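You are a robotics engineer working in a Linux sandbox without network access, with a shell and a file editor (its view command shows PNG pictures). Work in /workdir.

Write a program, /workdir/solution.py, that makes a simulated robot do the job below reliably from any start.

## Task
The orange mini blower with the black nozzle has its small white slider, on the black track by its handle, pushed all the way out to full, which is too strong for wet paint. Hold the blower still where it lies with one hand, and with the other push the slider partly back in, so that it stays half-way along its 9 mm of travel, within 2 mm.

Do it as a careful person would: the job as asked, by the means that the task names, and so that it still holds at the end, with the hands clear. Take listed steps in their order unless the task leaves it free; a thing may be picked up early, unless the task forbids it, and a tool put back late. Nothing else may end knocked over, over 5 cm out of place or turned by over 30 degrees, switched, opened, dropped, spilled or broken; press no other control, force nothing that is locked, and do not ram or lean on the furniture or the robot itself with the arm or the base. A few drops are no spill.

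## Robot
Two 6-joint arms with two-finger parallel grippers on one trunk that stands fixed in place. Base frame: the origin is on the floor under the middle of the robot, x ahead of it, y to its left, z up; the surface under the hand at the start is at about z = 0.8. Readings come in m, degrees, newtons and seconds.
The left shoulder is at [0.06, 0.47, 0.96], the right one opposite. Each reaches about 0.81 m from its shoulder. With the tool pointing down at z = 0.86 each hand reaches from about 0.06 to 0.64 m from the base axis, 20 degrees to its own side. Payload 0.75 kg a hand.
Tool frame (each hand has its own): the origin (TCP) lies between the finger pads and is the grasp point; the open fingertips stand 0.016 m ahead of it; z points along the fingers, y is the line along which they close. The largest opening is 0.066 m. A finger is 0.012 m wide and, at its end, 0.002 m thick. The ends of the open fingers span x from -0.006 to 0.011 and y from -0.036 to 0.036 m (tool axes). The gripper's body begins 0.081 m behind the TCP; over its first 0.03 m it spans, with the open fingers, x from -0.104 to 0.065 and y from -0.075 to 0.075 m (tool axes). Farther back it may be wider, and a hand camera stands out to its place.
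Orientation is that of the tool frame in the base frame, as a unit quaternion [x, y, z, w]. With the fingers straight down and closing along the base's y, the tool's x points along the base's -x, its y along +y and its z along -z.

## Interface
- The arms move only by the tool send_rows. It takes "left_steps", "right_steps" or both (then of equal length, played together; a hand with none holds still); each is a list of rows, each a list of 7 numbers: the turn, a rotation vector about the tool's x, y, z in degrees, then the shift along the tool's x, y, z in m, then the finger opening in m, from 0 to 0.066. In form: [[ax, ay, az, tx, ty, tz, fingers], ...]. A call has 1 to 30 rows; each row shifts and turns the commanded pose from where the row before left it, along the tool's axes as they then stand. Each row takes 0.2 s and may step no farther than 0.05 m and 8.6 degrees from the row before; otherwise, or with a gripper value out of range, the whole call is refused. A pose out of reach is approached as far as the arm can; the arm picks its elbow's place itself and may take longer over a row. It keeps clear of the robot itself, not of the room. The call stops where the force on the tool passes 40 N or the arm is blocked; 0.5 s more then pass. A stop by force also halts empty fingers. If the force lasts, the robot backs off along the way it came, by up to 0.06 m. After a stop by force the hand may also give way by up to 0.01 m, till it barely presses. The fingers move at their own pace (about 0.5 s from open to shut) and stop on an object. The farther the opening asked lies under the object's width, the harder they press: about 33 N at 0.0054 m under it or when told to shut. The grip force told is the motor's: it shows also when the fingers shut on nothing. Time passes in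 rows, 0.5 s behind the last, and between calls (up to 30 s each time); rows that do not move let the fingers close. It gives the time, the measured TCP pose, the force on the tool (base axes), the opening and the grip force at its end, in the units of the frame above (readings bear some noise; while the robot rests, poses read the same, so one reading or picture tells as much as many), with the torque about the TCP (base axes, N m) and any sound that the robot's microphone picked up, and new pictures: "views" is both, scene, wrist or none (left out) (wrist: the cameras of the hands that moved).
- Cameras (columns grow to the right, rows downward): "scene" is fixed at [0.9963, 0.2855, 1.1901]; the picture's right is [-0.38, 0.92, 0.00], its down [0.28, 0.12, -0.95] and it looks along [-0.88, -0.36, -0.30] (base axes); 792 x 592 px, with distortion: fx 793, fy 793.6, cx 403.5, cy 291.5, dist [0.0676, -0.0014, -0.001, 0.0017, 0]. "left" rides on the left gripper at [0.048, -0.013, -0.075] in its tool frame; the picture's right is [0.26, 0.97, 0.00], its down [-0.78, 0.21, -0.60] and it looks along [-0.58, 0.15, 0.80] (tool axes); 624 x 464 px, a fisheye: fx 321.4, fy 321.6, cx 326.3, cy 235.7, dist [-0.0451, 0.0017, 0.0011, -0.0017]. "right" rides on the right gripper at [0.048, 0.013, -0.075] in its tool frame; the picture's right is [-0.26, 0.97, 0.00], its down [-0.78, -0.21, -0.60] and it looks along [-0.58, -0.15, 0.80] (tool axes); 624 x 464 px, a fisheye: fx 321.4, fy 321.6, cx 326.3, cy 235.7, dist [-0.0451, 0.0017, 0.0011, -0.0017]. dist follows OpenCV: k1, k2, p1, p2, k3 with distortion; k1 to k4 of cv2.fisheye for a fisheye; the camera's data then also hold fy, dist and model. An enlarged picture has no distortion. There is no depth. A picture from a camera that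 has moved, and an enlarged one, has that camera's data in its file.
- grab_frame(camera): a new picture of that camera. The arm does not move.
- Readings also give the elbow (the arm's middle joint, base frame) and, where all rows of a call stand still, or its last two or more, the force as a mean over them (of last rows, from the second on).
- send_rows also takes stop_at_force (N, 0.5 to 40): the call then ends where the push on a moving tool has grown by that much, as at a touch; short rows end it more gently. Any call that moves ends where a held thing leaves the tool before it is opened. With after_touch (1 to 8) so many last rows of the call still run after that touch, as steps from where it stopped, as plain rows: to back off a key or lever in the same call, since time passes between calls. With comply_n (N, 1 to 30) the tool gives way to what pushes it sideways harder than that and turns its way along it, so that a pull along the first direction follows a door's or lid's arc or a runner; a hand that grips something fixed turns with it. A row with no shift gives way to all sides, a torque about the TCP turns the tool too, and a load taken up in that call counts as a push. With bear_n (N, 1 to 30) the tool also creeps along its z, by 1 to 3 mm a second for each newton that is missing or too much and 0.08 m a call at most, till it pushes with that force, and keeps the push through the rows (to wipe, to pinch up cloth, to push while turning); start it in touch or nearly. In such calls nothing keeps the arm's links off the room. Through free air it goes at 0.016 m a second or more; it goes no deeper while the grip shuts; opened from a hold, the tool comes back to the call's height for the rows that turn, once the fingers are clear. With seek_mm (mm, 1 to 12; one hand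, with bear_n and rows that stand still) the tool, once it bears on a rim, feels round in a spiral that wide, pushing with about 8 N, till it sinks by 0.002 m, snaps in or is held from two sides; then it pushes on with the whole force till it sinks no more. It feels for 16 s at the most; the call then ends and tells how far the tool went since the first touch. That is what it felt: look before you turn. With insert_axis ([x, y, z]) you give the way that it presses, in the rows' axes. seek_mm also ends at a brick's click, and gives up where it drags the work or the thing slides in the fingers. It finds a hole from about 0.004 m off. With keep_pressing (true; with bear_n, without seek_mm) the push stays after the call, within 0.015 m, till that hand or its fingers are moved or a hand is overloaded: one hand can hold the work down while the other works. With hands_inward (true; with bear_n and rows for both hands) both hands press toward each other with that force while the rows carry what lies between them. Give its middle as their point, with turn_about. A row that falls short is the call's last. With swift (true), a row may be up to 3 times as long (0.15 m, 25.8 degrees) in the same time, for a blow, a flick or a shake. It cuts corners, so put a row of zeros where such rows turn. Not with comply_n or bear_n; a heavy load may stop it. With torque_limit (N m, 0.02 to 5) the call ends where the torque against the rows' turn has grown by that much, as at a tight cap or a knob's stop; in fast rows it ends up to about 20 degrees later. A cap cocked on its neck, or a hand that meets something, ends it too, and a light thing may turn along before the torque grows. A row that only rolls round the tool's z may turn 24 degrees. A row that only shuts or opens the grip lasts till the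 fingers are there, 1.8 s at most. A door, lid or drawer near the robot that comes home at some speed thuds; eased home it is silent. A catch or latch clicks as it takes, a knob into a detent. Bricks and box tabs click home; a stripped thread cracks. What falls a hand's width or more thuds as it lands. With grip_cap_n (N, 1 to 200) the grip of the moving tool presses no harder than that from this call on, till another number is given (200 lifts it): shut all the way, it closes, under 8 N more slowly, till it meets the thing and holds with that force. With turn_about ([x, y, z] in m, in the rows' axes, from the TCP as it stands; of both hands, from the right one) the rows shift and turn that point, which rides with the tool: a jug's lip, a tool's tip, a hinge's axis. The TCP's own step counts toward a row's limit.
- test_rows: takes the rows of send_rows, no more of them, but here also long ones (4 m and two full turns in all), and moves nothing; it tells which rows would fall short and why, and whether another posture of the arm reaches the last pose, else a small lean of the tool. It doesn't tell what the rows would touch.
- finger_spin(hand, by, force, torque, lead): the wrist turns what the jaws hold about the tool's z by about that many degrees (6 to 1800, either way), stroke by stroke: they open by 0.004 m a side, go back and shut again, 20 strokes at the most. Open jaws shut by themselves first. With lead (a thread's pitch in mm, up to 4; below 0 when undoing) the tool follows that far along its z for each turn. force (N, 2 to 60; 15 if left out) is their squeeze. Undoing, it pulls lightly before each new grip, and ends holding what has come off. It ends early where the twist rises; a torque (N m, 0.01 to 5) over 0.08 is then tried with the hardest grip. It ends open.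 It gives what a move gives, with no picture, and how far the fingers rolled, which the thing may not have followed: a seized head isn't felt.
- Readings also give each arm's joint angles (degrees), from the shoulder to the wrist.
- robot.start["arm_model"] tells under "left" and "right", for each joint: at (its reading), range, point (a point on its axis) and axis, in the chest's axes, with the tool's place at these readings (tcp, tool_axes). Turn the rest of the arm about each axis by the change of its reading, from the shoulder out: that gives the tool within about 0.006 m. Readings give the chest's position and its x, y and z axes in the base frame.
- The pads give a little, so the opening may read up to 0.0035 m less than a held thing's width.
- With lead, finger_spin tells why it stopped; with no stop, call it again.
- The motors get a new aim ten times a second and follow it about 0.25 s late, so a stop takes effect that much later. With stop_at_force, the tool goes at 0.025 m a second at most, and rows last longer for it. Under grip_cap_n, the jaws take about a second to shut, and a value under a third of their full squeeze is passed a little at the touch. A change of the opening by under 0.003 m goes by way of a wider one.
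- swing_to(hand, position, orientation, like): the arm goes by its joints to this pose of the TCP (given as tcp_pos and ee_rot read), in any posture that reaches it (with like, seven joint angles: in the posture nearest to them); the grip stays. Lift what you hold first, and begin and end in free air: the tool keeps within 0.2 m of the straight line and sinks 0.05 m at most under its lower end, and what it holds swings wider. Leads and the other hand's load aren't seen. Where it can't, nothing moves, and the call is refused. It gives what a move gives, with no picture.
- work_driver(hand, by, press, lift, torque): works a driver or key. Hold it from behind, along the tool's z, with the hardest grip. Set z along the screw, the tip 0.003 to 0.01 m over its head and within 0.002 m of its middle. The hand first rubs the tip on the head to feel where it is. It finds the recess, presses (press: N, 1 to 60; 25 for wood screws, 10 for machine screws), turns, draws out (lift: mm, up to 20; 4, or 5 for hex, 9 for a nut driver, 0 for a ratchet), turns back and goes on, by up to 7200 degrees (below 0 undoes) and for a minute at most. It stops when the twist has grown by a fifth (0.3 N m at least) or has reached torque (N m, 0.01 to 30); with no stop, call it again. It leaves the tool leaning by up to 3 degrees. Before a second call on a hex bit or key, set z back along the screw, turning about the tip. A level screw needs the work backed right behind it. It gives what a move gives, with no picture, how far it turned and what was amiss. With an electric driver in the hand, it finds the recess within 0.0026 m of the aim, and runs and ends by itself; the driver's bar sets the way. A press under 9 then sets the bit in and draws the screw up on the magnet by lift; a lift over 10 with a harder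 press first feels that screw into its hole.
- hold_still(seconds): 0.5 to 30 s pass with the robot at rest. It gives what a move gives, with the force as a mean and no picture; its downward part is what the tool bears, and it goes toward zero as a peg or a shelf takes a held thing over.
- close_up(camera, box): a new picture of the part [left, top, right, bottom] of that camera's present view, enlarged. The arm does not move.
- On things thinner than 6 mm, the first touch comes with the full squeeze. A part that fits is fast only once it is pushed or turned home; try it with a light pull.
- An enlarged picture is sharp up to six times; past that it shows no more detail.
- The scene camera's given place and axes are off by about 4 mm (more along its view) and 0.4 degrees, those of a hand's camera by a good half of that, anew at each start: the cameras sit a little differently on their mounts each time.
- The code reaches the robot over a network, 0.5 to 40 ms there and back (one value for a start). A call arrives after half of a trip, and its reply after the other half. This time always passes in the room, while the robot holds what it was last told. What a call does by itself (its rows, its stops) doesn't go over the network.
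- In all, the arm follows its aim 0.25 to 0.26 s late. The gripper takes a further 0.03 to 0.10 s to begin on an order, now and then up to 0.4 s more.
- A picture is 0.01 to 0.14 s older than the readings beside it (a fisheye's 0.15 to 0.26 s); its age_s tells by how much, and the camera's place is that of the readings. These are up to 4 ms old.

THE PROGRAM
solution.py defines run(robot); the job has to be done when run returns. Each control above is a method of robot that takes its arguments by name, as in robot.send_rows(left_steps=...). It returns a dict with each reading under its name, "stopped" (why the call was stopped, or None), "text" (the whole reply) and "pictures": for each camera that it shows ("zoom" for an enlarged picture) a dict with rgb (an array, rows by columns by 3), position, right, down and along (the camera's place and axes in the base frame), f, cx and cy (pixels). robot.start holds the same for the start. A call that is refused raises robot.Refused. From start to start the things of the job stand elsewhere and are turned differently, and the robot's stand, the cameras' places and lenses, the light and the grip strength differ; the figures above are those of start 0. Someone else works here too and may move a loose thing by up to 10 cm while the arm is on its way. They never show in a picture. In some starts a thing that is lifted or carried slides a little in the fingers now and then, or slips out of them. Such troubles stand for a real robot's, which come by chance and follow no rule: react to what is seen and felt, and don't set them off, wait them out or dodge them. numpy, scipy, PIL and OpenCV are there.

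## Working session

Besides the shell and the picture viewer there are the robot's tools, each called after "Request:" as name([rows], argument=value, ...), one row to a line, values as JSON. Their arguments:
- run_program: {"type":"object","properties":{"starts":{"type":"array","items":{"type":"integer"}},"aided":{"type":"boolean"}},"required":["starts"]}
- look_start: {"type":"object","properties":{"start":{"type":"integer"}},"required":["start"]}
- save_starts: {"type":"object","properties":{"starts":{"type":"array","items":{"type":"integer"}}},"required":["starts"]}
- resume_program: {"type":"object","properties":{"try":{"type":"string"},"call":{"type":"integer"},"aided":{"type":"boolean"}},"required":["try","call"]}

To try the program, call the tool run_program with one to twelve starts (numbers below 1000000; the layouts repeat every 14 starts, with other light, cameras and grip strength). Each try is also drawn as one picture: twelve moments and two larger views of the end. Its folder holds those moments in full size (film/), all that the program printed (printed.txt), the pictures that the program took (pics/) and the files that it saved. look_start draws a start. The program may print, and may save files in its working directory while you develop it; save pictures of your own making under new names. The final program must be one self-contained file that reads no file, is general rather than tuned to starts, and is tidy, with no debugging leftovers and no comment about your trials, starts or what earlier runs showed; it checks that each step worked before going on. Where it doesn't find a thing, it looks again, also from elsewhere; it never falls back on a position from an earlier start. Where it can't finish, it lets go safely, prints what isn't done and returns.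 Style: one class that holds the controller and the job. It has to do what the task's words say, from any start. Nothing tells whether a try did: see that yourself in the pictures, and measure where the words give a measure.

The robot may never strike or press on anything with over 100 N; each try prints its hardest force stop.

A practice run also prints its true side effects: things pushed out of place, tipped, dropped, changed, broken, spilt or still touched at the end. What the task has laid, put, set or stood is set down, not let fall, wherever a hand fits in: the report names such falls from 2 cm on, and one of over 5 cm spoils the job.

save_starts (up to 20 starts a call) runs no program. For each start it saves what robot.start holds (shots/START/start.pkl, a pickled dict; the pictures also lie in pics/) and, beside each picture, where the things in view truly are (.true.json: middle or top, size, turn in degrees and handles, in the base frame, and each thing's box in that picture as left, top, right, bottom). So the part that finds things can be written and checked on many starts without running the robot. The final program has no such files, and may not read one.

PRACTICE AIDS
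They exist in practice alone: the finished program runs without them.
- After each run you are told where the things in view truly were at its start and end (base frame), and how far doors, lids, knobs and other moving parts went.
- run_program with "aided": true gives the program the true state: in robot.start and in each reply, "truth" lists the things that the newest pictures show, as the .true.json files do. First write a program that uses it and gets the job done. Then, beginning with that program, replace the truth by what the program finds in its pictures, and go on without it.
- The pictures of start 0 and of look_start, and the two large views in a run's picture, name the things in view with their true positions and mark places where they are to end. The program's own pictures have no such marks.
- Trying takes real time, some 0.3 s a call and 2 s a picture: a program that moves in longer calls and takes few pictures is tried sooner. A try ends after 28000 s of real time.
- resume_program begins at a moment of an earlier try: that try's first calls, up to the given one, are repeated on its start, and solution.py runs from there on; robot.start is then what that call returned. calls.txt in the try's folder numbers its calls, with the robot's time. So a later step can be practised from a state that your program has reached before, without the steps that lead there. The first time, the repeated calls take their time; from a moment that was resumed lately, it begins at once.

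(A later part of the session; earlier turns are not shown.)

Request:
run_program(starts=[0], aided=true)

```text
start 0: the program ran to its end; ended at 41 s after 57 calls; force stops 0; side effects: none; picture: runs/002_start0/film.png
truly, at the start (base frame, m): mini blower middle [0.472, 0.013, 0.824], turned 79.0 degrees; blower switch middle [0.456, 0.075, 0.843], slid to 0.009 (shut 0.0, open 0.009); blower cord middle [0.513, 0.242, 0.808]; wet coaster middle [0.595, 0.255, 0.863], turned 110.0 degrees; yoghurt pot middle [0.595, 0.255, 0.83], turned 30.0 degrees; wet coaster middle [0.585, 0.385, 0.863], turned 70.0 degrees; yoghurt pot middle [0.557, -0.277, 0.83], turned 170.0 degrees; yoghurt pot middle [0.585, 0.385, 0.83], turned 30.0 degrees; mouth tube middle [0.621, 0.072, 0.811], turned -86.0 degrees; oval painting middle [0.622, -0.268, 0.863], turned -105.0 degrees; yoghurt pot middle [0.656, -0.166, 0.83], turned -70.0 degrees
truly, at the end (base frame, m): mini blower middle [0.472, 0.013, 0.824], turned 79.0 degrees; blower switch middle [0.456, 0.075, 0.843], slid to 0.009 (shut 0.0, open 0.009); mouth tube middle [0.621, 0.072, 0.811], turned -86.0 degrees; blower cord middle [0.513, 0.242, 0.808]; wet coaster middle [0.595, 0.255, 0.863], turned 110.0 degrees; yoghurt pot middle [0.595, 0.255, 0.83], turned 30.0 degrees; yoghurt pot middle [0.656, -0.166, 0.83], turned -70.0 degrees; wet coaster middle [0.585, 0.385, 0.863], turned 70.0 degrees; yoghurt pot middle [0.585, 0.385, 0.83], turned 30.0 degrees; yoghurt pot middle [0.557, -0.277, 0.83], turned 170.0 degrees; oval painting middle [0.622, -0.268, 0.863], turned -105.0 degrees
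truly, parts that move: blower switch slides from 0 (shut) to 9 (open) mm: 9 at the start, 9 to 9 on the way, 9 at the end
1.0, 0.005, -0.004] [-21.8, 21.1, -5.3] [43.7, 47.6, 0.0, 42.0, 0.0, 91.2, 43.6] None
41.0 [0.4645, 0.0821, 0.9196] [0.0, 1.0, 0.005, -0.004] [-4.7, 6.6, 1.2] [43.8, 48.1, 0.0, 41.2, 0.0, 91.4, 43.7] None
3.12 times; it has an f, cx and cy of its own
{'position': array([0.4183, 0.0694, 0.995 ]), 'right': array([-0.2538,  0.9672,  0.012 ]), 'down': array([0.7818, 0.1978, 0.5914]), 'along': array([ 0.5696,  0.1595, -0.8063]), 'f': 1002.6, 'cx': 298.2, 'cy': 540.5, 'age_s': 0.187, 'rgb': (624, 624, 3)}
{'stopped': None, 'text': 'left hand would fall short: row 1 (row 1: the arm is stretched; short by 0.27 m and 0.0 degrees; no clear posture reaches the last pose from here)', 'left hand would fall short': 'row 1 (row 1: the arm is stretched; short by 0.27 m and 0.0 degrees; no clear posture reaches the last pose from here)', 'truth': [{'name': 'mini blower', 'centre': [0.472, 0.013, 0.824], 'size': [0.192, 0.078, 0.048], 'yaw': 79.0, 'tilt': 0, 'foot_top_z': [0.8, 0.848]}, {'name': 'blower switch', 'centre': [0.456, 0.075, 0.843], 'handles': [[0.456, 0.075, 0.845]], 'moves': 'slides', 'axis': [0.19, 0.98, 0.0], 'now': 0.009, 'shut_open': [0.0, 0.009]}, {'name': 'mouth tube', 'centre': [0.621, 0.072, 0.811], 'size': [0.051, 0.024, 0.135], 'yaw': -86.0, 'tilt': 89, 'foot_top_z': [0.797, 0.824]}, {'name': 'blower cord', 'centre': [0.513, 0.242, 0.808], 'corners': [[0.585, 0.059, 0.819], [0.532, 0.56, 0.857], [0.532, 0.56, 0.857], [0.474, 0.085, 0.802]], 'top_z': 0.858}, {'name': 'wet coaster', 'centre': [0.595, 0.255, 0.863], 'size': [0.1, 0.1, 0.006], 'yaw': 110.0, 'tilt': 0, 'foot_top_z': [0.86, 0.866]}, {'name': 'yoghurt pot', 'centre': [0.595, 0.255, 0.83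], 'size': [0.096, 0.096, 0.061], 'yaw': 30.0, 'tilt': 180, 'foot_top_z': [0.8, 0.861]}, {'name': 'yoghurt pot', 'centre': [0.656, -0.166, 0.83], 'size': [0.096, 0.096, 0.061], 'yaw': -70.0, 'tilt': 180, 'foot_top_z': [0.8, 0.861]}, {'name': 'wet coaster', 'centre': [0.585, 0.385, 0.863], 'size': [0.1, 0.1, 0.006], 'yaw': 70.0, 'tilt': 0, 'foot_top_z': [0.86, 0.866]}, {'name': 'yoghurt pot', 'centre': [0.585, 0.385, 0.83], 'size': [0.096, 0.096, 0.061], 'yaw': 30.0, 'tilt': 180, 'foot_top_z': [0.8, 0.861]}, {'name': 'yoghurt pot', 'centre': [0.557, -0.277, 0.83], 'size': [0.096, 0.096, 0.061], 'yaw': 170.0, 'tilt': 180, 'foot_top_z': [0.8, 0.861]}, {'name': 'oval painting', 'centre': [0.622, -0.268, 0.863], 'size': [0.387, 0.25, 0.006], 'yaw': -105.0, 'tilt': 0, 'foot_top_z': [0.86, 0.866]}], 'pictures': {}}
```

```bash
cd /workdir; ls -R runs/002_start0 | head -60; cut -c1-400 runs/002_start0/printed.txt | sed -n 2,100p; head -20 runs/002_start0/calls.txt
```

```text
runs/002_start0:
calls.txt
film
film.png
log.pkl
pics
printed.txt
solution.py

runs/002_start0/film:
00_0s.png
01_5s.png
02_11s.png
03_16s.png
04_21s.png
05_26s.png
06_26s.png
07_32s.png
08_37s.png
09_40s.png
10_41s.png
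11_41s.png

runs/002_start0/pics:
000_left.json
000_left.png
000_right.json
000_right.png
000_scene.json
000_scene.png
001_zoom.json
001_zoom.png
002_zoom.json
002_zoom.png
061_left.json
061_left.png
061_scene.json
061_scene.png
062_left.json
062_left.png
062_right.json
062_right.png
062_scene.json
062_scene.png
063_zoom.json
063_zoom.png
3.05 times; it has an f, cx and cy of its own
{'position': array([0.9963, 0.2855, 1.1901]), 'right': array([-0.3814,  0.9244,  0.    ]), 'down': array([ 0.281 ,  0.116 , -0.9527]), 'along': array([-0.8806, -0.3634, -0.304 ]), 'f': 2417.5, 'cx': 582.6, 'cy': -311.2, 'age_s': 0.11, 'rgb': (588, 792, 3)}
7.91 times; it has an f, cx and cy of its own
{'position': array([0.9963, 0.2855, 1.1901]), 'right': array([-0.3814,  0.9244,  0.    ]), 'down': array([ 0.281 ,  0.116 , -0.9527]), 'along': array([-0.8806, -0.3634, -0.304 ]), 'f': 6270.8, 'cx': 289.8, 'cy': -1170.8, 'age_s': 0.103, 'rgb': (588, 792, 3)}
0.9 [0.3658, 0.204, 1.0446] [0.001, 1.0, 0.005, -0.004] [-1.2, 1.3, -2.4] [41.1, 9.4, 0.0, 80.9, 0.0, 90.5, 41.0] None
time_s: 0.9
left_tcp_pos: [0.3658, 0.204, 1.0446]
left_ee_rot: [0.001, 1.0, 0.005, -0.004]
left_force: [-1.2, 1.3, -2.4]
left_mean force: [-1.58, 1.81, -1.87]
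left_torque: [-0.19, -0.16, -0.04]
left_opening: 0.0659
left_finger_force: 0.1
left_joint angles: [41.1, 9.4, 0.0, 80.9, 0.0, 90.5, 41.0]
left_elbow: [0.1409, 0.3988, 1.2461]
right_tcp_pos: [0.3417, -0.0928, 1.0456]
right_ee_rot: [0.0, 1.0, -0.007, -0.004]
right_force: [-7.1, -8.5, -6.3]
right_mean force: [-7.46, -10.36, -6.97]
right_torque: [0.27, -0.14, 0.02]
right_opening: 0.0659
right_finger_force: 0.0
right_joint angles: [53.3, 23.9, 0.0, 59.4, 0.0, 97.7, 53.2]
right_elbow: [0.1651, -0.329, 1.21]
left joints allow a turn about the tool's z of: [210.0, -130.0]
chest position: [0.0001, -0.0001, 0.9601]
chest axes: [[1.0, 0.0, 0.0], [0.0, 1.0, 0.0], [0.0, 0.0, 1.0]]
1.6 [0.3658, 0.204, 1.0447] [0.001, 1.0, 0.005, -0.004] [-2.0, 1.5, -1.3] [41.1, 9.4, 0.0, 80.9, 0.0, 90.5, 41.0] None
2.4 [0.3658, 0.204, 1.0447] [0.001, 1.0, 0.005, -0.004] [-0.9, 0.9, -2.1] [41.1, 9.4, 0.0, 80.9, 0.0, 90.5, 41.0] None
3.1 [0.3658, 0.2039, 1.0448] [0.001, 1.0, 0.004, -0.004] [-2.7, 3.4, -3.2] [41.1, 9.4, 0.0, 80.9, 0.0, 90.5, 41.0] None
3.9 [0.3658, 0.2039, 1.0448] [0.001, 1.0, 0.004, -0.004] [-3.0, 4.4, -2.3] [41.1, 9.4, 0.0, 80.9, 0.0, 90.5, 41.0] None
4.6 [0.3653, 0.2033, 1.0448] [0.001, 1.0, 0.004, -0.004] [-6.6, 5.7, -3.2] [41.2, 9.4, 0.0, 80.8, 0.0, 90.5, 41.0] None
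5.4 [0.3645, 0.2024, 1.045] [0.001, 1.0, 0.004, -0.004] [-11.0, 10.5, -8.1] [41.3, 9.5, 0.0, 80.8, 0.0, 90.5, 41.2] None
6.1 [0.3649, 0.202, 1.0459] [0.001, 1.0, 0.004, -0.004] [-11.9, 11.3, -9.2] [41.3, 9.5, 0.0, 80.6, 0.0, 90.5, 41.2] None
6.8 [0.3648, 0.2004, 1.0464] [0.001, 1.0, 0.004, -0.002] [-12.4, 12.2, -9.0] [41.5, 9.5, 0.0, 80.4, 0.0, 90.6, 41.4] None
7.6 [0.3651, 0.1996, 1.0459] [0.001, 1.0, 0.003, -0.003] [-13.1, 12.1, -8.9] [41.6, 9.8, 0.0, 80.2, 0.0, 90.6, 41.5] None
8.3 [0.3645, 0.1988, 1.0465] [0.0, 1.0, 0.003, -0.003] [-10.7, 11.5, -9.0] [41.7, 9.8, 0.0, 80.1, 0.0, 90.7, 41.6] None
9.1 [0.3639, 0.1978, 1.0458] [0.0, 1.0, 0.004, -0.003] [-12.7, 12.7, -8.5] [41.9, 9.9, 0.0, 80.0, 0.0, 90.8, 41.8] None
9.8 [0.3646, 0.1965, 1.0468] [0.0, 1.0, 0.004, -0.003] [-13.1, 12.7, -8.6] [42.0, 10.1, 0.0, 79.6, 0.0, 90.8, 41.9] None
10.6 [0.3649, 0.1953, 1.0463] [0.0, 1.0, 0.004, -0.003] [-13.3, 13.4, -8.3] [42.0, 10.3, 0.0, 79.4, 0.0, 90.8, 41.9] None
11.3 [0.3653, 0.1952, 1.0469] [0.0, 1.0, 0.004, -0.003] [-13.1, 12.6, -9.9] [42.0, 10.3, 0.0, 79.2, 0.0, 90.9, 41.9] None
12.1 [0.3654, 0.1951, 1.047] [0.0, 1.0, 0.004, -0.003] [-8.4, 7.6, -4.0] [42.0, 10.4, 0.0, 79.2, 0.0, 90.9, 41.9] None
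12.8 [0.3654, 0.195, 1.0471] [0.0, 1.0, 0.004, -0.003] [-3.7, 4.0, -0.7] [42.0, 10.4, 0.0, 79.2, 0.0, 90.9, 41.9] None
13.6 [0.3654, 0.195, 1.047] [0.0, 1.0, 0.004, -0.003] [1.0, -1.6, 3.0] [42.0, 10.4, 0.0, 79.2, 0.0, 90.9, 41.9] None
14.3 [0.3655, 0.1952, 1.0469] [0.0, 1.0, 0.004, -0.003] [4.0, -2.8, 5.1] [42.0, 10.4, 0.0, 79.2, 0.0, 90.9, 41.9] None
15.1 [0.3655, 0.1952, 1.0467] [0.0, 1.0, 0.004, -0.003] [2.7, -3.7, 4.1] [42.0, 10.4, 0.0, 79.2, 0.0, 90.9, 41.9] None
15.8 [0.3654, 0.1962, 1.0457] [0.0, 1.0, 0.004, -0.004] [6.1, -7.4, 6.5] [41.9, 10.4, 0.0, 79.4, 0.0, 90.9, 41.8] None
16.6 [0.3656, 0.1966, 1.0455] [0.0, 1.0, 0.004, -0.004] [6.6, -7.9, 5.1] [41.8, 10.4, 0.0, 79.4, 0.0, 90.9, 41.8] None
17.3 [0.3659, 0.1979, 1.0445] [0.001, 1.0, 0.006, -0.005] [8.7, -8.8, 7.6] [41.7, 10.4, 0.0, 79.7, 0.0, 90.9, 41.6] None
18.1 [0.3663, 0.1984, 1.0443] [0.001, 1.0, 0.006, -0.006] [8.3, -9.0, 7.0] [41.6, 10.4, 0.0, 79.7, 0.0, 90.9, 41.5] None
18.8 [0.3668, 0.1999, 1.0436] [0.001, 1.0, 0.006, -0.006] [9.8, -9.2, 5.7] [41.4, 10.4, 0.0, 79.8, 0.0, 90.9, 41.2] None
19.6 [0.3663, 0.2009, 1.0416] [0.001, 1.0, 0.009, -0.009] [11.2, -11.2, 6.2] [41.4, 10.4, 0.0, 80.3, 0.0, 90.8, 41.2] None
20.3 [0.3666, 0.2019, 1.0408] [0.001, 1.0, 0.009, -0.01] [12.1, -12.2, 7.2] [41.2, 10.3, 0.0, 80.4, 0.0, 90.8, 41.1] None
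21.1 [0.3666, 0.2019, 1.0403] [0.001, 1.0, 0.009, -0.009] [11.1, -10.9, 7.0] [41.2, 10.3, 0.0, 80.5, 0.0, 90.6, 41.1] None
21.8 [0.3665, 0.202, 1.0389] [0.001, 1.0, 0.009, -0.009] [12.0, -11.4, 7.5] [41.2, 10.3, 0.0, 80.8, 0.0, 90.3, 41.1] None
22.5 [0.3665, 0.202, 1.0385] [0.001, 1.0, 0.009, -0.009] [11.9, -11.4, 6.4] [41.2, 10.3, 0.0, 80.9, 0.0, 90.2, 41.1] None
23.3 [0.3664, 0.2021, 1.0367] [0.001, 1.0, 0.009, -0.009] [11.6, -11.4, 6.3] [41.2, 10.3, 0.0, 81.3, 0.0, 89.9, 41.1] None
24.0 [0.3664, 0.2021, 1.0362] [0.001, 1.0, 0.009, -0.009] [11.4, -11.2, 6.2] [41.2, 10.3, 0.0, 81.4, 0.0, 89.8, 41.1] None
24.8 [0.3667, 0.2021, 1.0359] [0.001, 1.0, 0.008, -0.008] [10.9, -10.7, 5.8] [41.2, 10.3, 0.0, 81.5, 0.0, 89.6, 41.1] None
25.5 [0.3667, 0.2023, 1.0334] [0.001, 1.0, 0.009, -0.009] [11.5, -11.2, 6.6] [41.2, 10.2, 0.0, 81.9, 0.0, 89.2, 41.1] None
26.3 [0.3666, 0.2024, 1.0333] [0.0, 1.0, 0.009, -0.009] [11.2, -10.5, 5.5] [41.2, 10.2, 0.0, 82.0, 0.0, 89.2, 41.1] None
27.0 [0.3669, 0.2022, 1.0331] [0.0, 1.0, 0.008, -0.008] [10.2, -9.3, 6.5] [41.2, 10.2, 0.0, 82.0, 0.0, 89.0, 41.1] None
27.8 [0.3667, 0.2022, 1.0322] [0.0, 1.0, 0.008, -0.008] [11.2, -9.8, 6.5] [41.2, 10.2, 0.0, 82.2, 0.0, 88.8, 41.1] None
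28.5 [0.3665, 0.2028, 1.0301] [0.0, 1.0, 0.009, -0.009] [12.2, -11.0, 5.8] [41.2, 10.2, 0.0, 82.7, 0.0, 88.6, 41.1] None
29.3 [0.3668, 0.2025, 1.0297] [0.001, 1.0, 0.008, -0.008] [11.0, -9.7, 6.3] [41.2, 10.2, 0.0, 82.8, 0.0, 88.3, 41.1] None
30.0 [0.3667, 0.2026, 1.0296] [0.0, 1.0, 0.008, -0.008] [10.4, -10.3, 5.3] [41.2, 10.2, 0.0, 82.8, 0.0, 88.3, 41.1] None
30.8 [0.3663, 0.2026, 1.0294] [0.0, 1.0, 0.008, -0.008] [6.7, -7.2, 1.6] [41.1, 10.2, 0.0, 82.8, 0.0, 88.3, 41.1] None
31.5 [0.3659, 0.203, 1.0296] [0.0, 1.0, 0.009, -0.009] [1.4, -1.1, -3.3] [41.1, 10.1, 0.0, 82.8, 0.0, 88.5, 41.1] None
32.2 [0.3654, 0.2034, 1.0297] [0.0, 1.0, 0.01, -0.011] [0.3, -0.6, -4.0] [41.1, 10.1, 0.0, 82.8, 0.0, 88.7, 41.1] None
33.0 [0.3649, 0.2039, 1.0302] [0.0, 1.0, 0.01, -0.011] [-6.7, 3.6, -9.2] [41.1, 10.1, 0.0, 82.7, 0.0, 89.0, 41.0] None
33.8 [0.3647, 0.2041, 1.0315] [0.0, 1.0, 0.011, -0.012] [-5.0, 2.9, -8.5] [41.1, 10.1, 0.0, 82.5, 0.0, 89.3, 41.0] None
34.5 [0.3646, 0.2045, 1.032] [0.0, 1.0, 0.011, -0.012] [-3.1, 1.6, -7.9] [41.1, 10.1, 0.0, 82.4, 0.0, 89.4, 41.0] None
35.2 [0.365, 0.2042, 1.0333] [0.0, 1.0, 0.01, -0.011] [-5.2, 3.8, -9.3] [41.1, 10.1, 0.0, 82.2, 0.0, 89.5, 41.0] None
36.0 [0.3651, 0.2042, 1.0344] [0.0, 1.0, 0.01, -0.011] [-4.4, 4.8, -9.4] [41.1, 10.1, 0.0, 82.0, 0.0, 89.8, 41.0] None
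36.7 [0.3651, 0.2042, 1.0349] [0.0, 1.0, 0.01, -0.011] [-4.5, 5.0, -8.4] [41.1, 10.1, 0.0, 81.9, 0.0, 89.8, 41.0] None
37.5 [0.365, 0.204, 1.0364] [0.0, 1.0, 0.01, -0.011] [-5.3, 4.9, -9.1] [41.1, 10.1, 0.0, 81.7, 0.0, 90.1, 41.0] None
38.2 [0.365, 0.204, 1.0368] [0.0, 1.0, 0.01, -0.011] [-3.9, 4.7, -8.9] [41.1, 10.0, 0.0, 81.6, 0.0, 90.2, 41.0] None
39.8 [0.4639, 0.0837, 0.9203] [0.001, 1.0, 0.005, -0.004] [-21.8, 21.1, -5.3] [43.7, 47.6, 0.0, 42.0, 0.0, 91.2, 43.6] None
41.0 [0.4645, 0.0821, 0.9196] [0.0, 1.0, 0.005, -0.004] [-4.7, 6.6, 1.2] [43.8, 48.1, 0.0, 41.2, 0.0, 91.4, 43.7] None
3.12 times; it has an f, cx and cy of its own
{'position': array([0.4183, 0.0694, 0.995 ]), 'right': array([-0.2538,  0.9672,  0.012 ]), 'down': array([0.7818, 0.1978, 0.5914]), 'along': array([ 0.5696,  0.1595, -0.8063]), 'f': 1002.6, 'cx': 298.2, 'cy': 540.5, 'age_s': 0.187, 'rgb': (624, 624, 3)}
{'stopped': None, 'text': 'left hand would fall short: row 1 (row 1: the arm is stretched; short by 0.27 m and 0.0 degrees; no clear posture reaches the last pose from here)', 'left hand would fall short': 'row 1 (row 1: the arm is stretched; short by 0.27 m and 0.0 degrees; no clear posture reaches the last pose from here)', 'truth': [{'name': 'mini blower', 'centre': [0.472, 0.013, 0.824], 'size
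1 0.1 s close_up
2 0.1 s close_up
3 0.9 s send_rows
4 1.6 s send_rows
5 2.4 s send_rows
6 3.1 s send_rows
7 3.9 s send_rows
8 4.6 s send_rows
9 5.4 s send_rows
10 6.1 s send_rows
11 6.8 s send_rows
12 7.6 s send_rows
13 8.3 s send_rows
14 9.1 s send_rows
15 9.8 s send_rows
16 10.6 s send_rows
17 11.3 s send_rows
18 12.1 s send_rows
19 12.8 s send_rows
20 13.6 s send_rows
```

View /workdir/runs/002_start0/film.png

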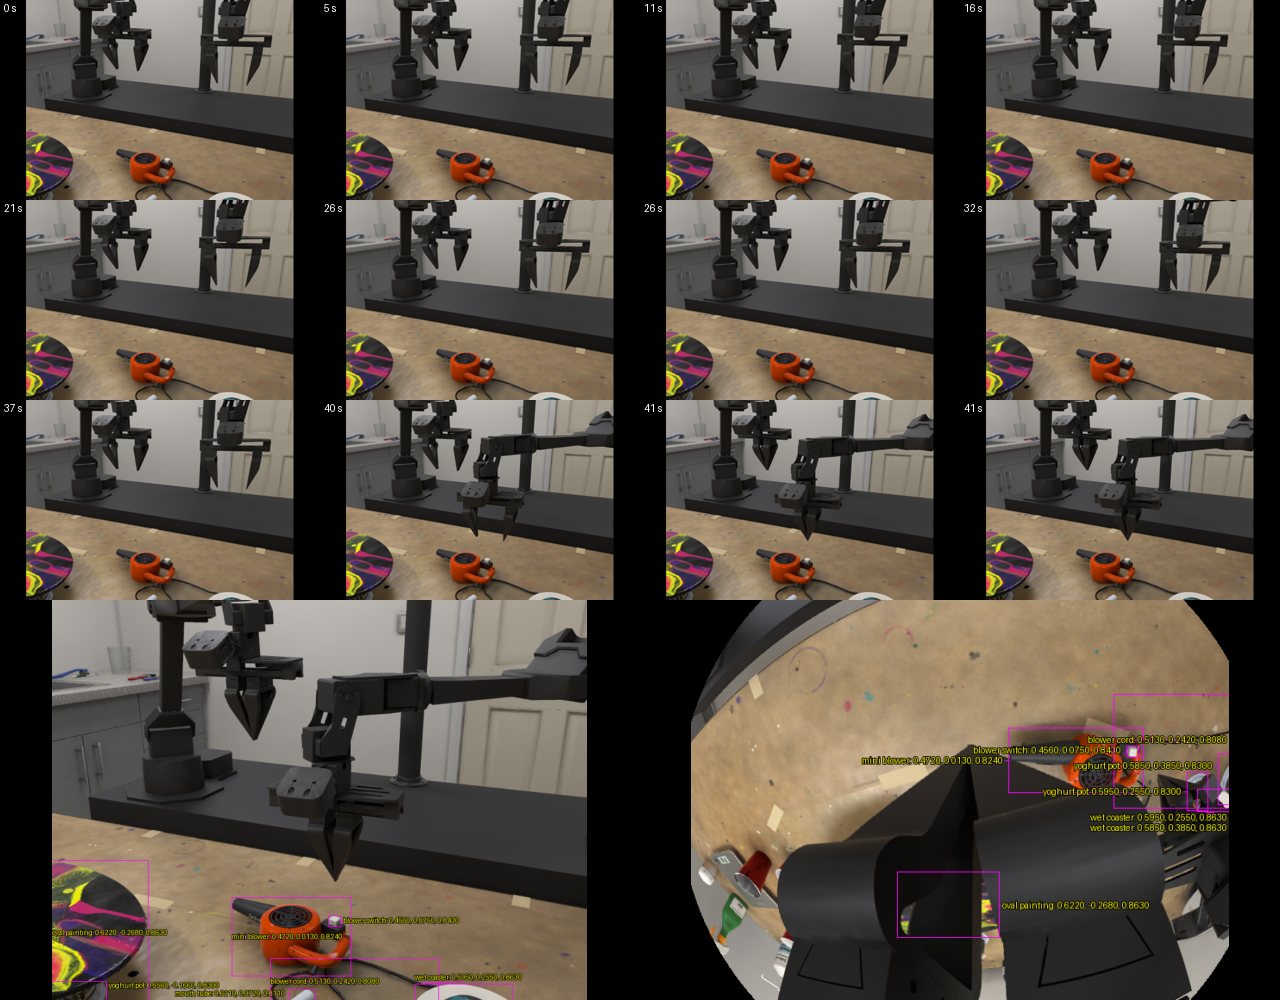

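```bash
cd /workdir; python3 -c "
import cv2,numpy as np
d='runs/002_start0/pics/'
a=np.hstack([cv2.imread(d+'001_zoom.png'),cv2.imread(d+'002_zoom.png')])
b=np.hstack([cv2.imread(d+'061_left.png'),cv2.imread(d+'062_left.png')])
b=np.pad(b,((0,0),(0,a.shape[1]-b.shape[1]),(0,0)))
cv2.imwrite('v/a.png',np.vstack([a,b]))
"
```

```text
(no output)
```

View /workdir/v/a.png

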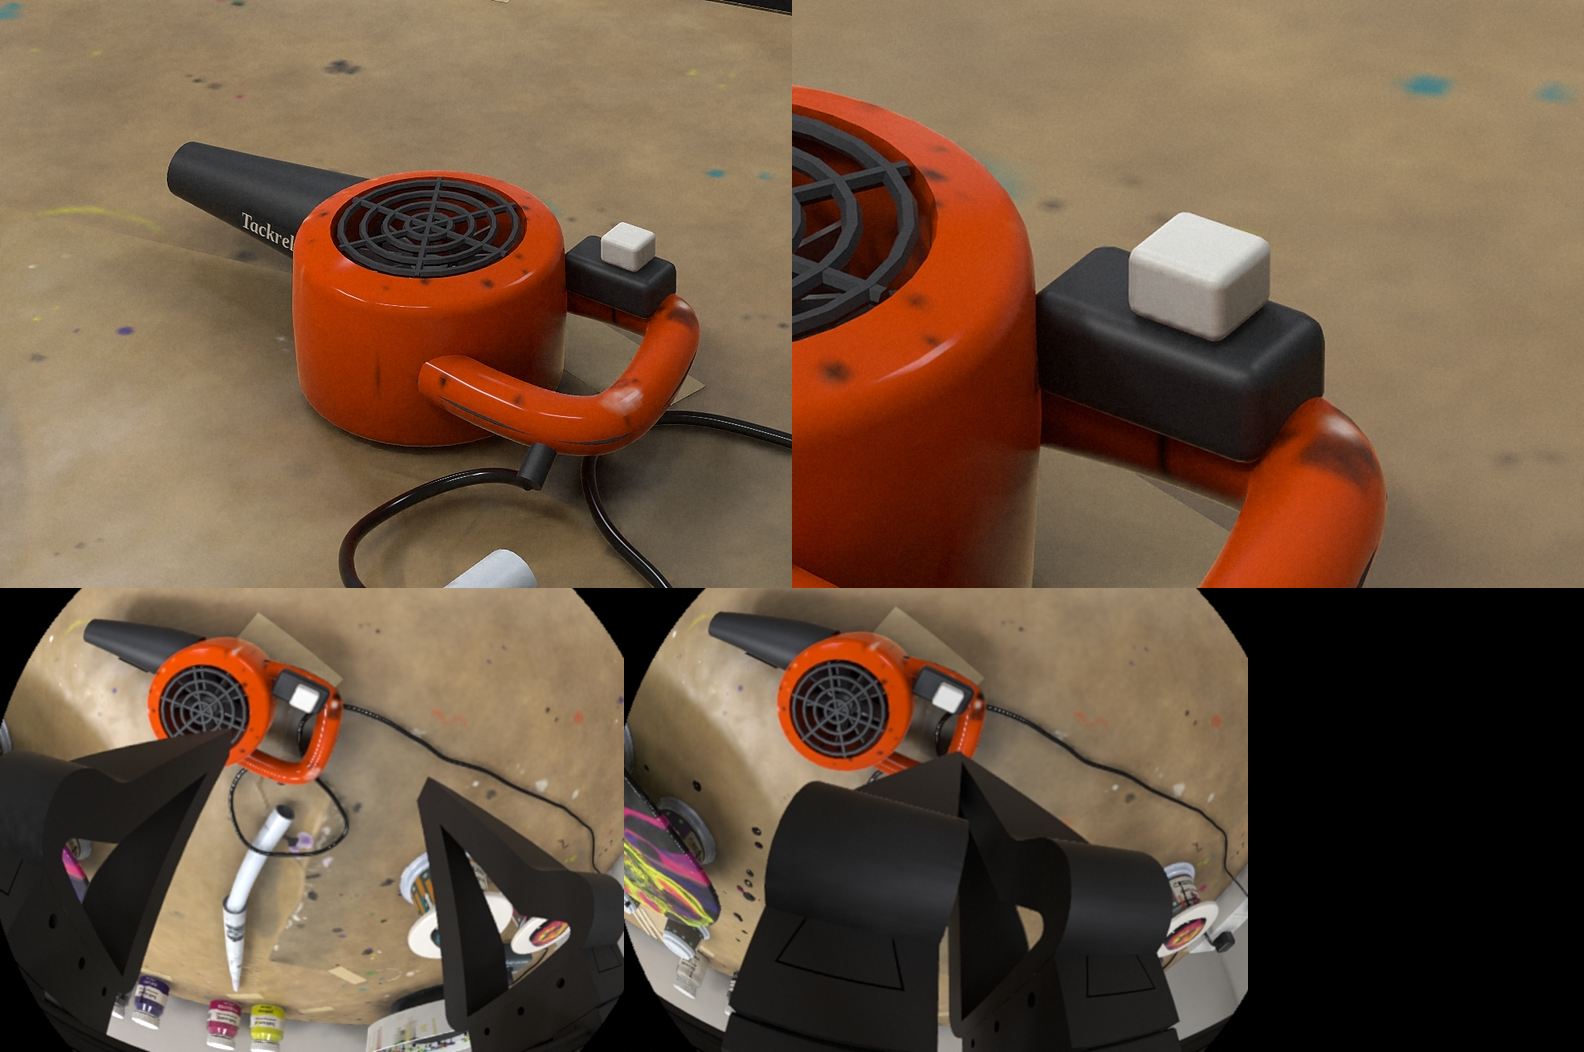

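View /workdir/runs/002_start0/pics/063_zoom.png

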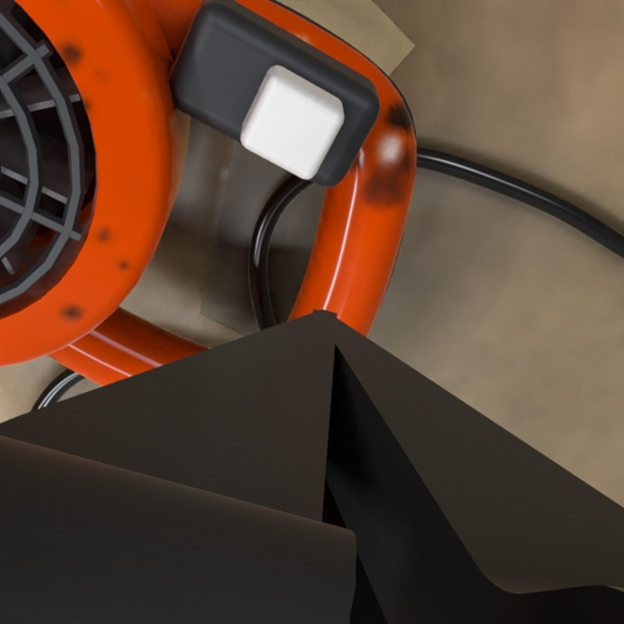

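```bash
cd /workdir; cat > lay.py <<'E'
import pickle,json,cv2,numpy as np
ims=[]
for s in range(14):
    im=np.full((330,400,3),255,np.uint8)
    P=lambda x,y:(int(200-y*330),int(310-x*330))
    seen={}
    for c in ['scene','left','right']:
        for o in json.load(open(f'shots/{s}/pics/000_{c}.true.json'))['things']: seen[(o['name'],tuple(o['centre']))]=o
    for o in seen.values():
        x,y,z=o['centre']
        if 'size' in o:
            a=np.radians(o['yaw']);t=np.linspace(0,6.3,40);sx,sy=o['size'][:2]
            if o['name']=='mouth tube': sx,sy=.05,.135
            pts=[P(x+np.cos(a)*sx/2*np.cos(k)-np.sin(a)*sy/2*np.sin(k),y+np.sin(a)*sx/2*np.cos(k)+np.cos(a)*sy/2*np.sin(k)) for k in t]
            cv2.polylines(im,[np.array(pts)],True,(0,100,255) if o['name']=='mini blower' else (0,0,0))
        elif o['name']=='blower switch': cv2.circle(im,P(x,y),3,(255,0,0),-1)
    if s==0: print({(o['name'],o.get('foot_top_z',[0,0])[1]) for o in seen.values()})
    for y in(.47,-.47): cv2.circle(im,P(.06,y),5,(0,0,255),-1);cv2.circle(im,P(.06,y),198,(200,200,255))
    cv2.putText(im,str(s),(5,20),0,.7,(0,155,0),2);cv2.rectangle(im,(0,0),(399,329),(0,0,0));ims.append(im)
ims+=[ims[0]*0]*2
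cv2.imwrite('v/a.png',np.vstack([np.hstack(ims[i:i+4]) for i in range(0,16,4)]))
E
python3 lay.py
```

```text
{('mini blower', 0.848), ('yoghurt pot', 0.861), ('wet coaster', 0.866), ('blower switch', 0), ('oval painting', 0.866), ('blower cord', 0), ('mouth tube', 0.824)}
```

View /workdir/v/a.png

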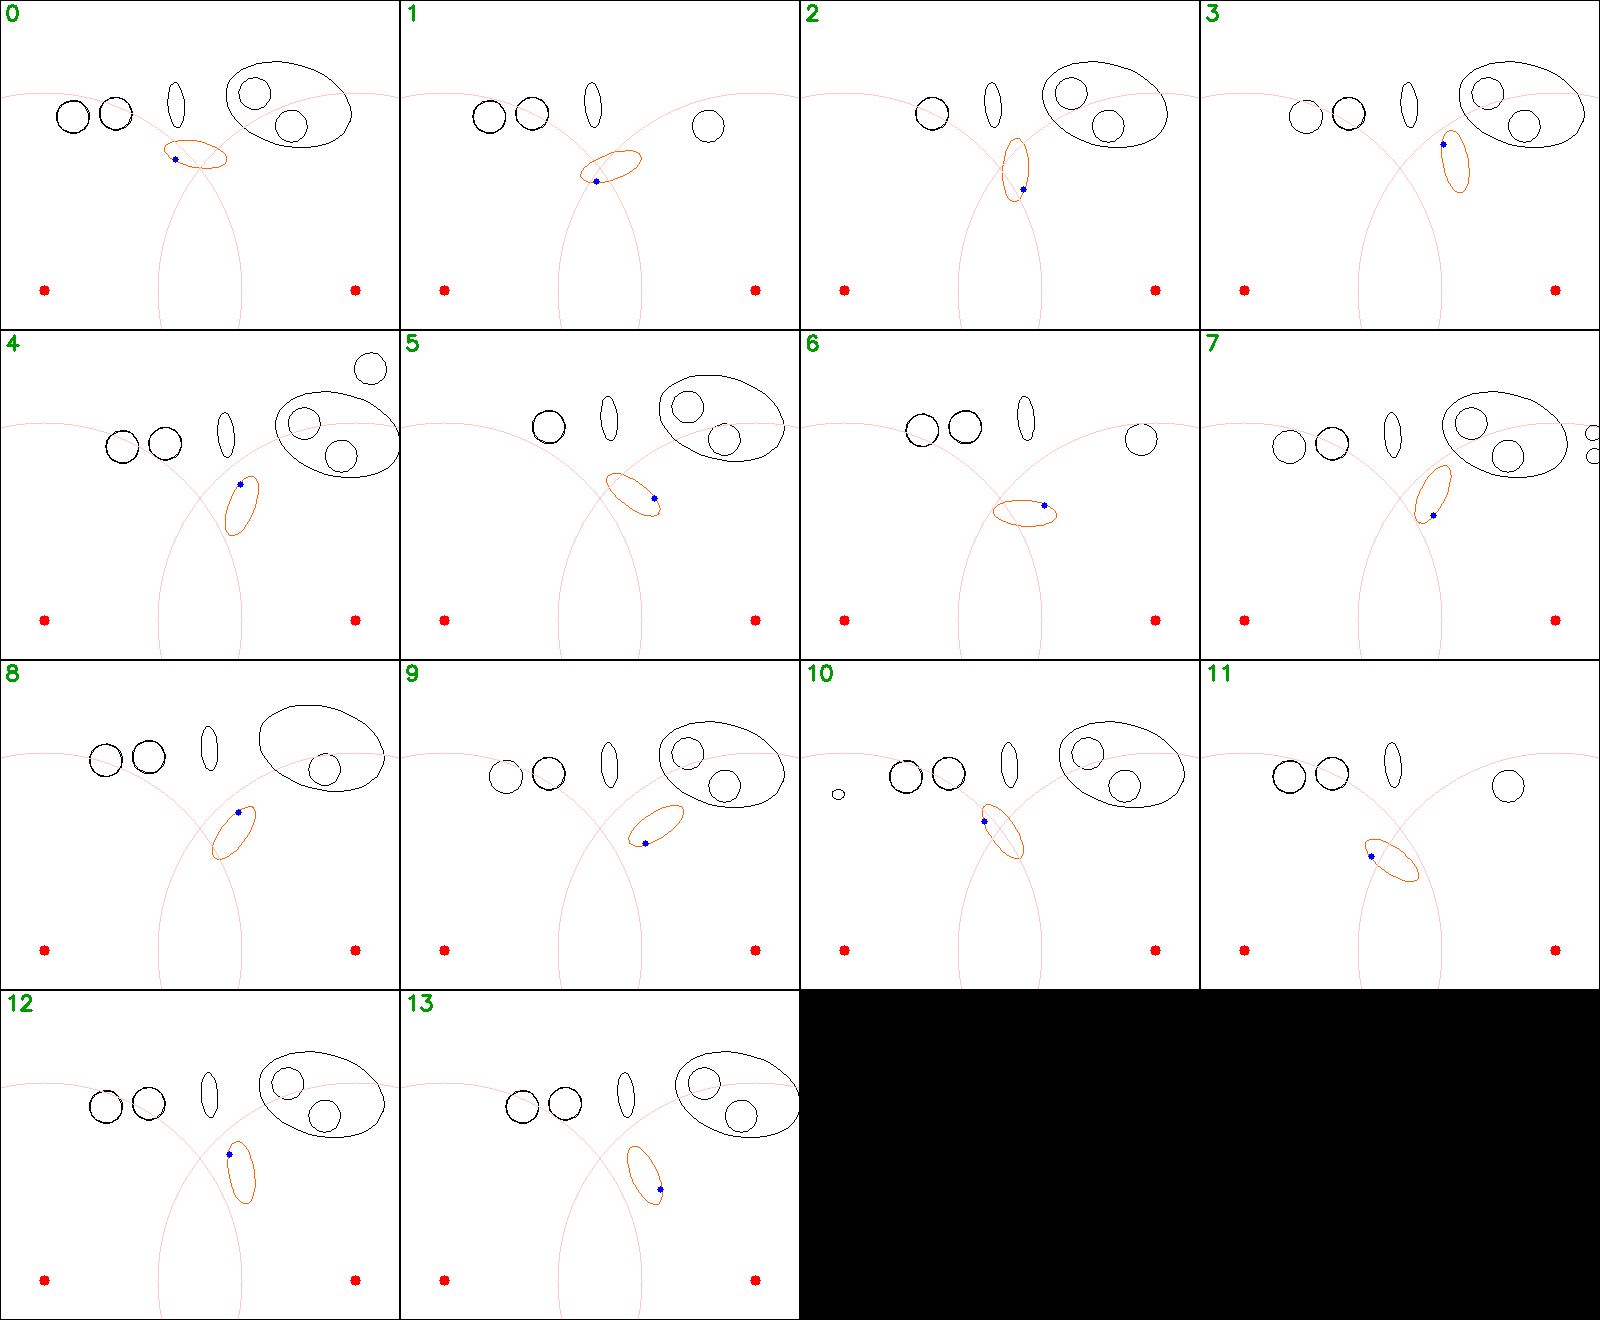

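```bash
cd /workdir; cat > solution.py <<'E'
import numpy as np, pickle, cv2
from scipy.spatial.transform import Rotation as Rot
def proj(p,P):
    d=(np.atleast_2d(P)-p['position'])@np.array([p['right'],p['down'],p['along']]).T
    xy=d[:,:2]/d[:,2:]
    if p.get('model')=='fisheye':
        r=np.linalg.norm(xy,axis=1,keepdims=True);t=np.arctan(r);k=p['dist']
        xy=xy/r*t*(1+k[0]*t**2+k[1]*t**4)
    return xy*p['f']+[p['cx'],p['cy']]
def run(robot):
    log=[('start',robot.start)]
    st=robot.start
    b=[o for o in st['truth'] if o['name']=='mini blower'][0]
    s=[o for o in st['truth'] if o['name']=='blower switch'][0]
    cmd={h:[np.array(st[h+'_tcp_pos']),Rot.from_quat(st[h+'_ee_rot']),0.066] for h in('left','right')}
    def zoom(cam,p,P,w,tag):
        u,v=proj(p,P)[0];H,W=p['rgb'].shape[:2]
        try: r=robot.close_up(camera=cam,box=[max(0,int(u-w)),max(0,int(v-w*.75)),min(W,int(u+w)),min(H,int(v+w*.75))]); log.append((tag,r))
        except robot.Refused as e: print(e)
    def go(h,p=None,R=None,g=None,tag='go',**k):
        p0,R0,g0=cmd[h];p=p0 if p is None else np.array(p);R=R0 if R is None else R;g=g0 if g is None else g
        rv=(R0.inv()*R).as_rotvec();n=int(max(1,np.ceil(np.linalg.norm(p-p0)/.02),np.ceil(np.linalg.norm(rv)/.12)))
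        rows=[]
        for i in range(n):
            Ri=R0*Rot.from_rotvec(rv*i/n)
            rows.append([*np.degrees(rv/n),*Ri.inv().apply((p-p0)/n),g])
        r=robot.send_rows(**{h+'_steps':np.array(rows).tolist()},**k);cmd[h]=[p,R,g]
        r['cmd']=(h,p,R.as_quat(),g);log.append((tag,r))
        if tag=='go':print(h,p.round(4),r[h+'_tcp_pos'],np.degrees((R.inv()*Rot.from_quat(r[h+'_ee_rot'])).as_rotvec()).round(1),r[h+'_force'],r['stopped'])
        return r
    sc=st['pictures']['scene']
    zoom('scene',sc,b['centre'],125,'sb');zoom('scene',sc,s['centre'],65,'ss')
    for h in('left','right'):
        zoom('scene',sc,cmd[h][0]+[0,0,.02],70,'sf'+h)
        log.append(('f66'+h,robot.close_up(camera=h,box=[190,90,470,280])))
    h='right' if b['centre'][1]<0 else 'left';o='left' if h=='right' else 'right';sg=1 if h=='left' else -1
    go(o,[.28,-sg*.28,1.05])
    c=(np.array(b['centre'])+s['centre'])/2
    to=np.array([.06,sg*.47,0])-c*[1,1,0];to/=np.linalg.norm(to)
    D=Rot.from_quat([0,1,0,0]);T=Rot.from_rotvec(np.cross([0,0,1],to)*.35)
    for roll in(0,-70*sg,-140*sg,60*sg):
        r=go(h,[c[0],c[1],.915],T*Rot.from_euler('z',roll,degrees=True)*D) if roll!=60*sg else (go(h,R=T*D),go(h,R=T*Rot.from_euler('z',roll,degrees=True)*D))
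        go(h);r=go(h,views='wrist')
        zoom(h,r['pictures'][h],c,170,'wb'+h)
        zoom('scene',sc,cmd[h][0]+[0,0,.02],70,'sf'+h)
    if b['yaw'] in(79,154):
        for d in([1,0,0],[-1,0,0],[0,1,0],[0,-1,0],[0,0,1],[0,0,-1]):
            for i in range(50): go(h,cmd[h][0]+np.array(d)*.0003,tag='fine')
        for g in(.06,.059,.058,.0575,.057,.053,.0525):
            r=go(h,g=g);print(g,r[h+'_opening'],r['time_s'])
    pickle.dump(log,open('log.pkl','wb'))
E
```

```text
(no output)
```

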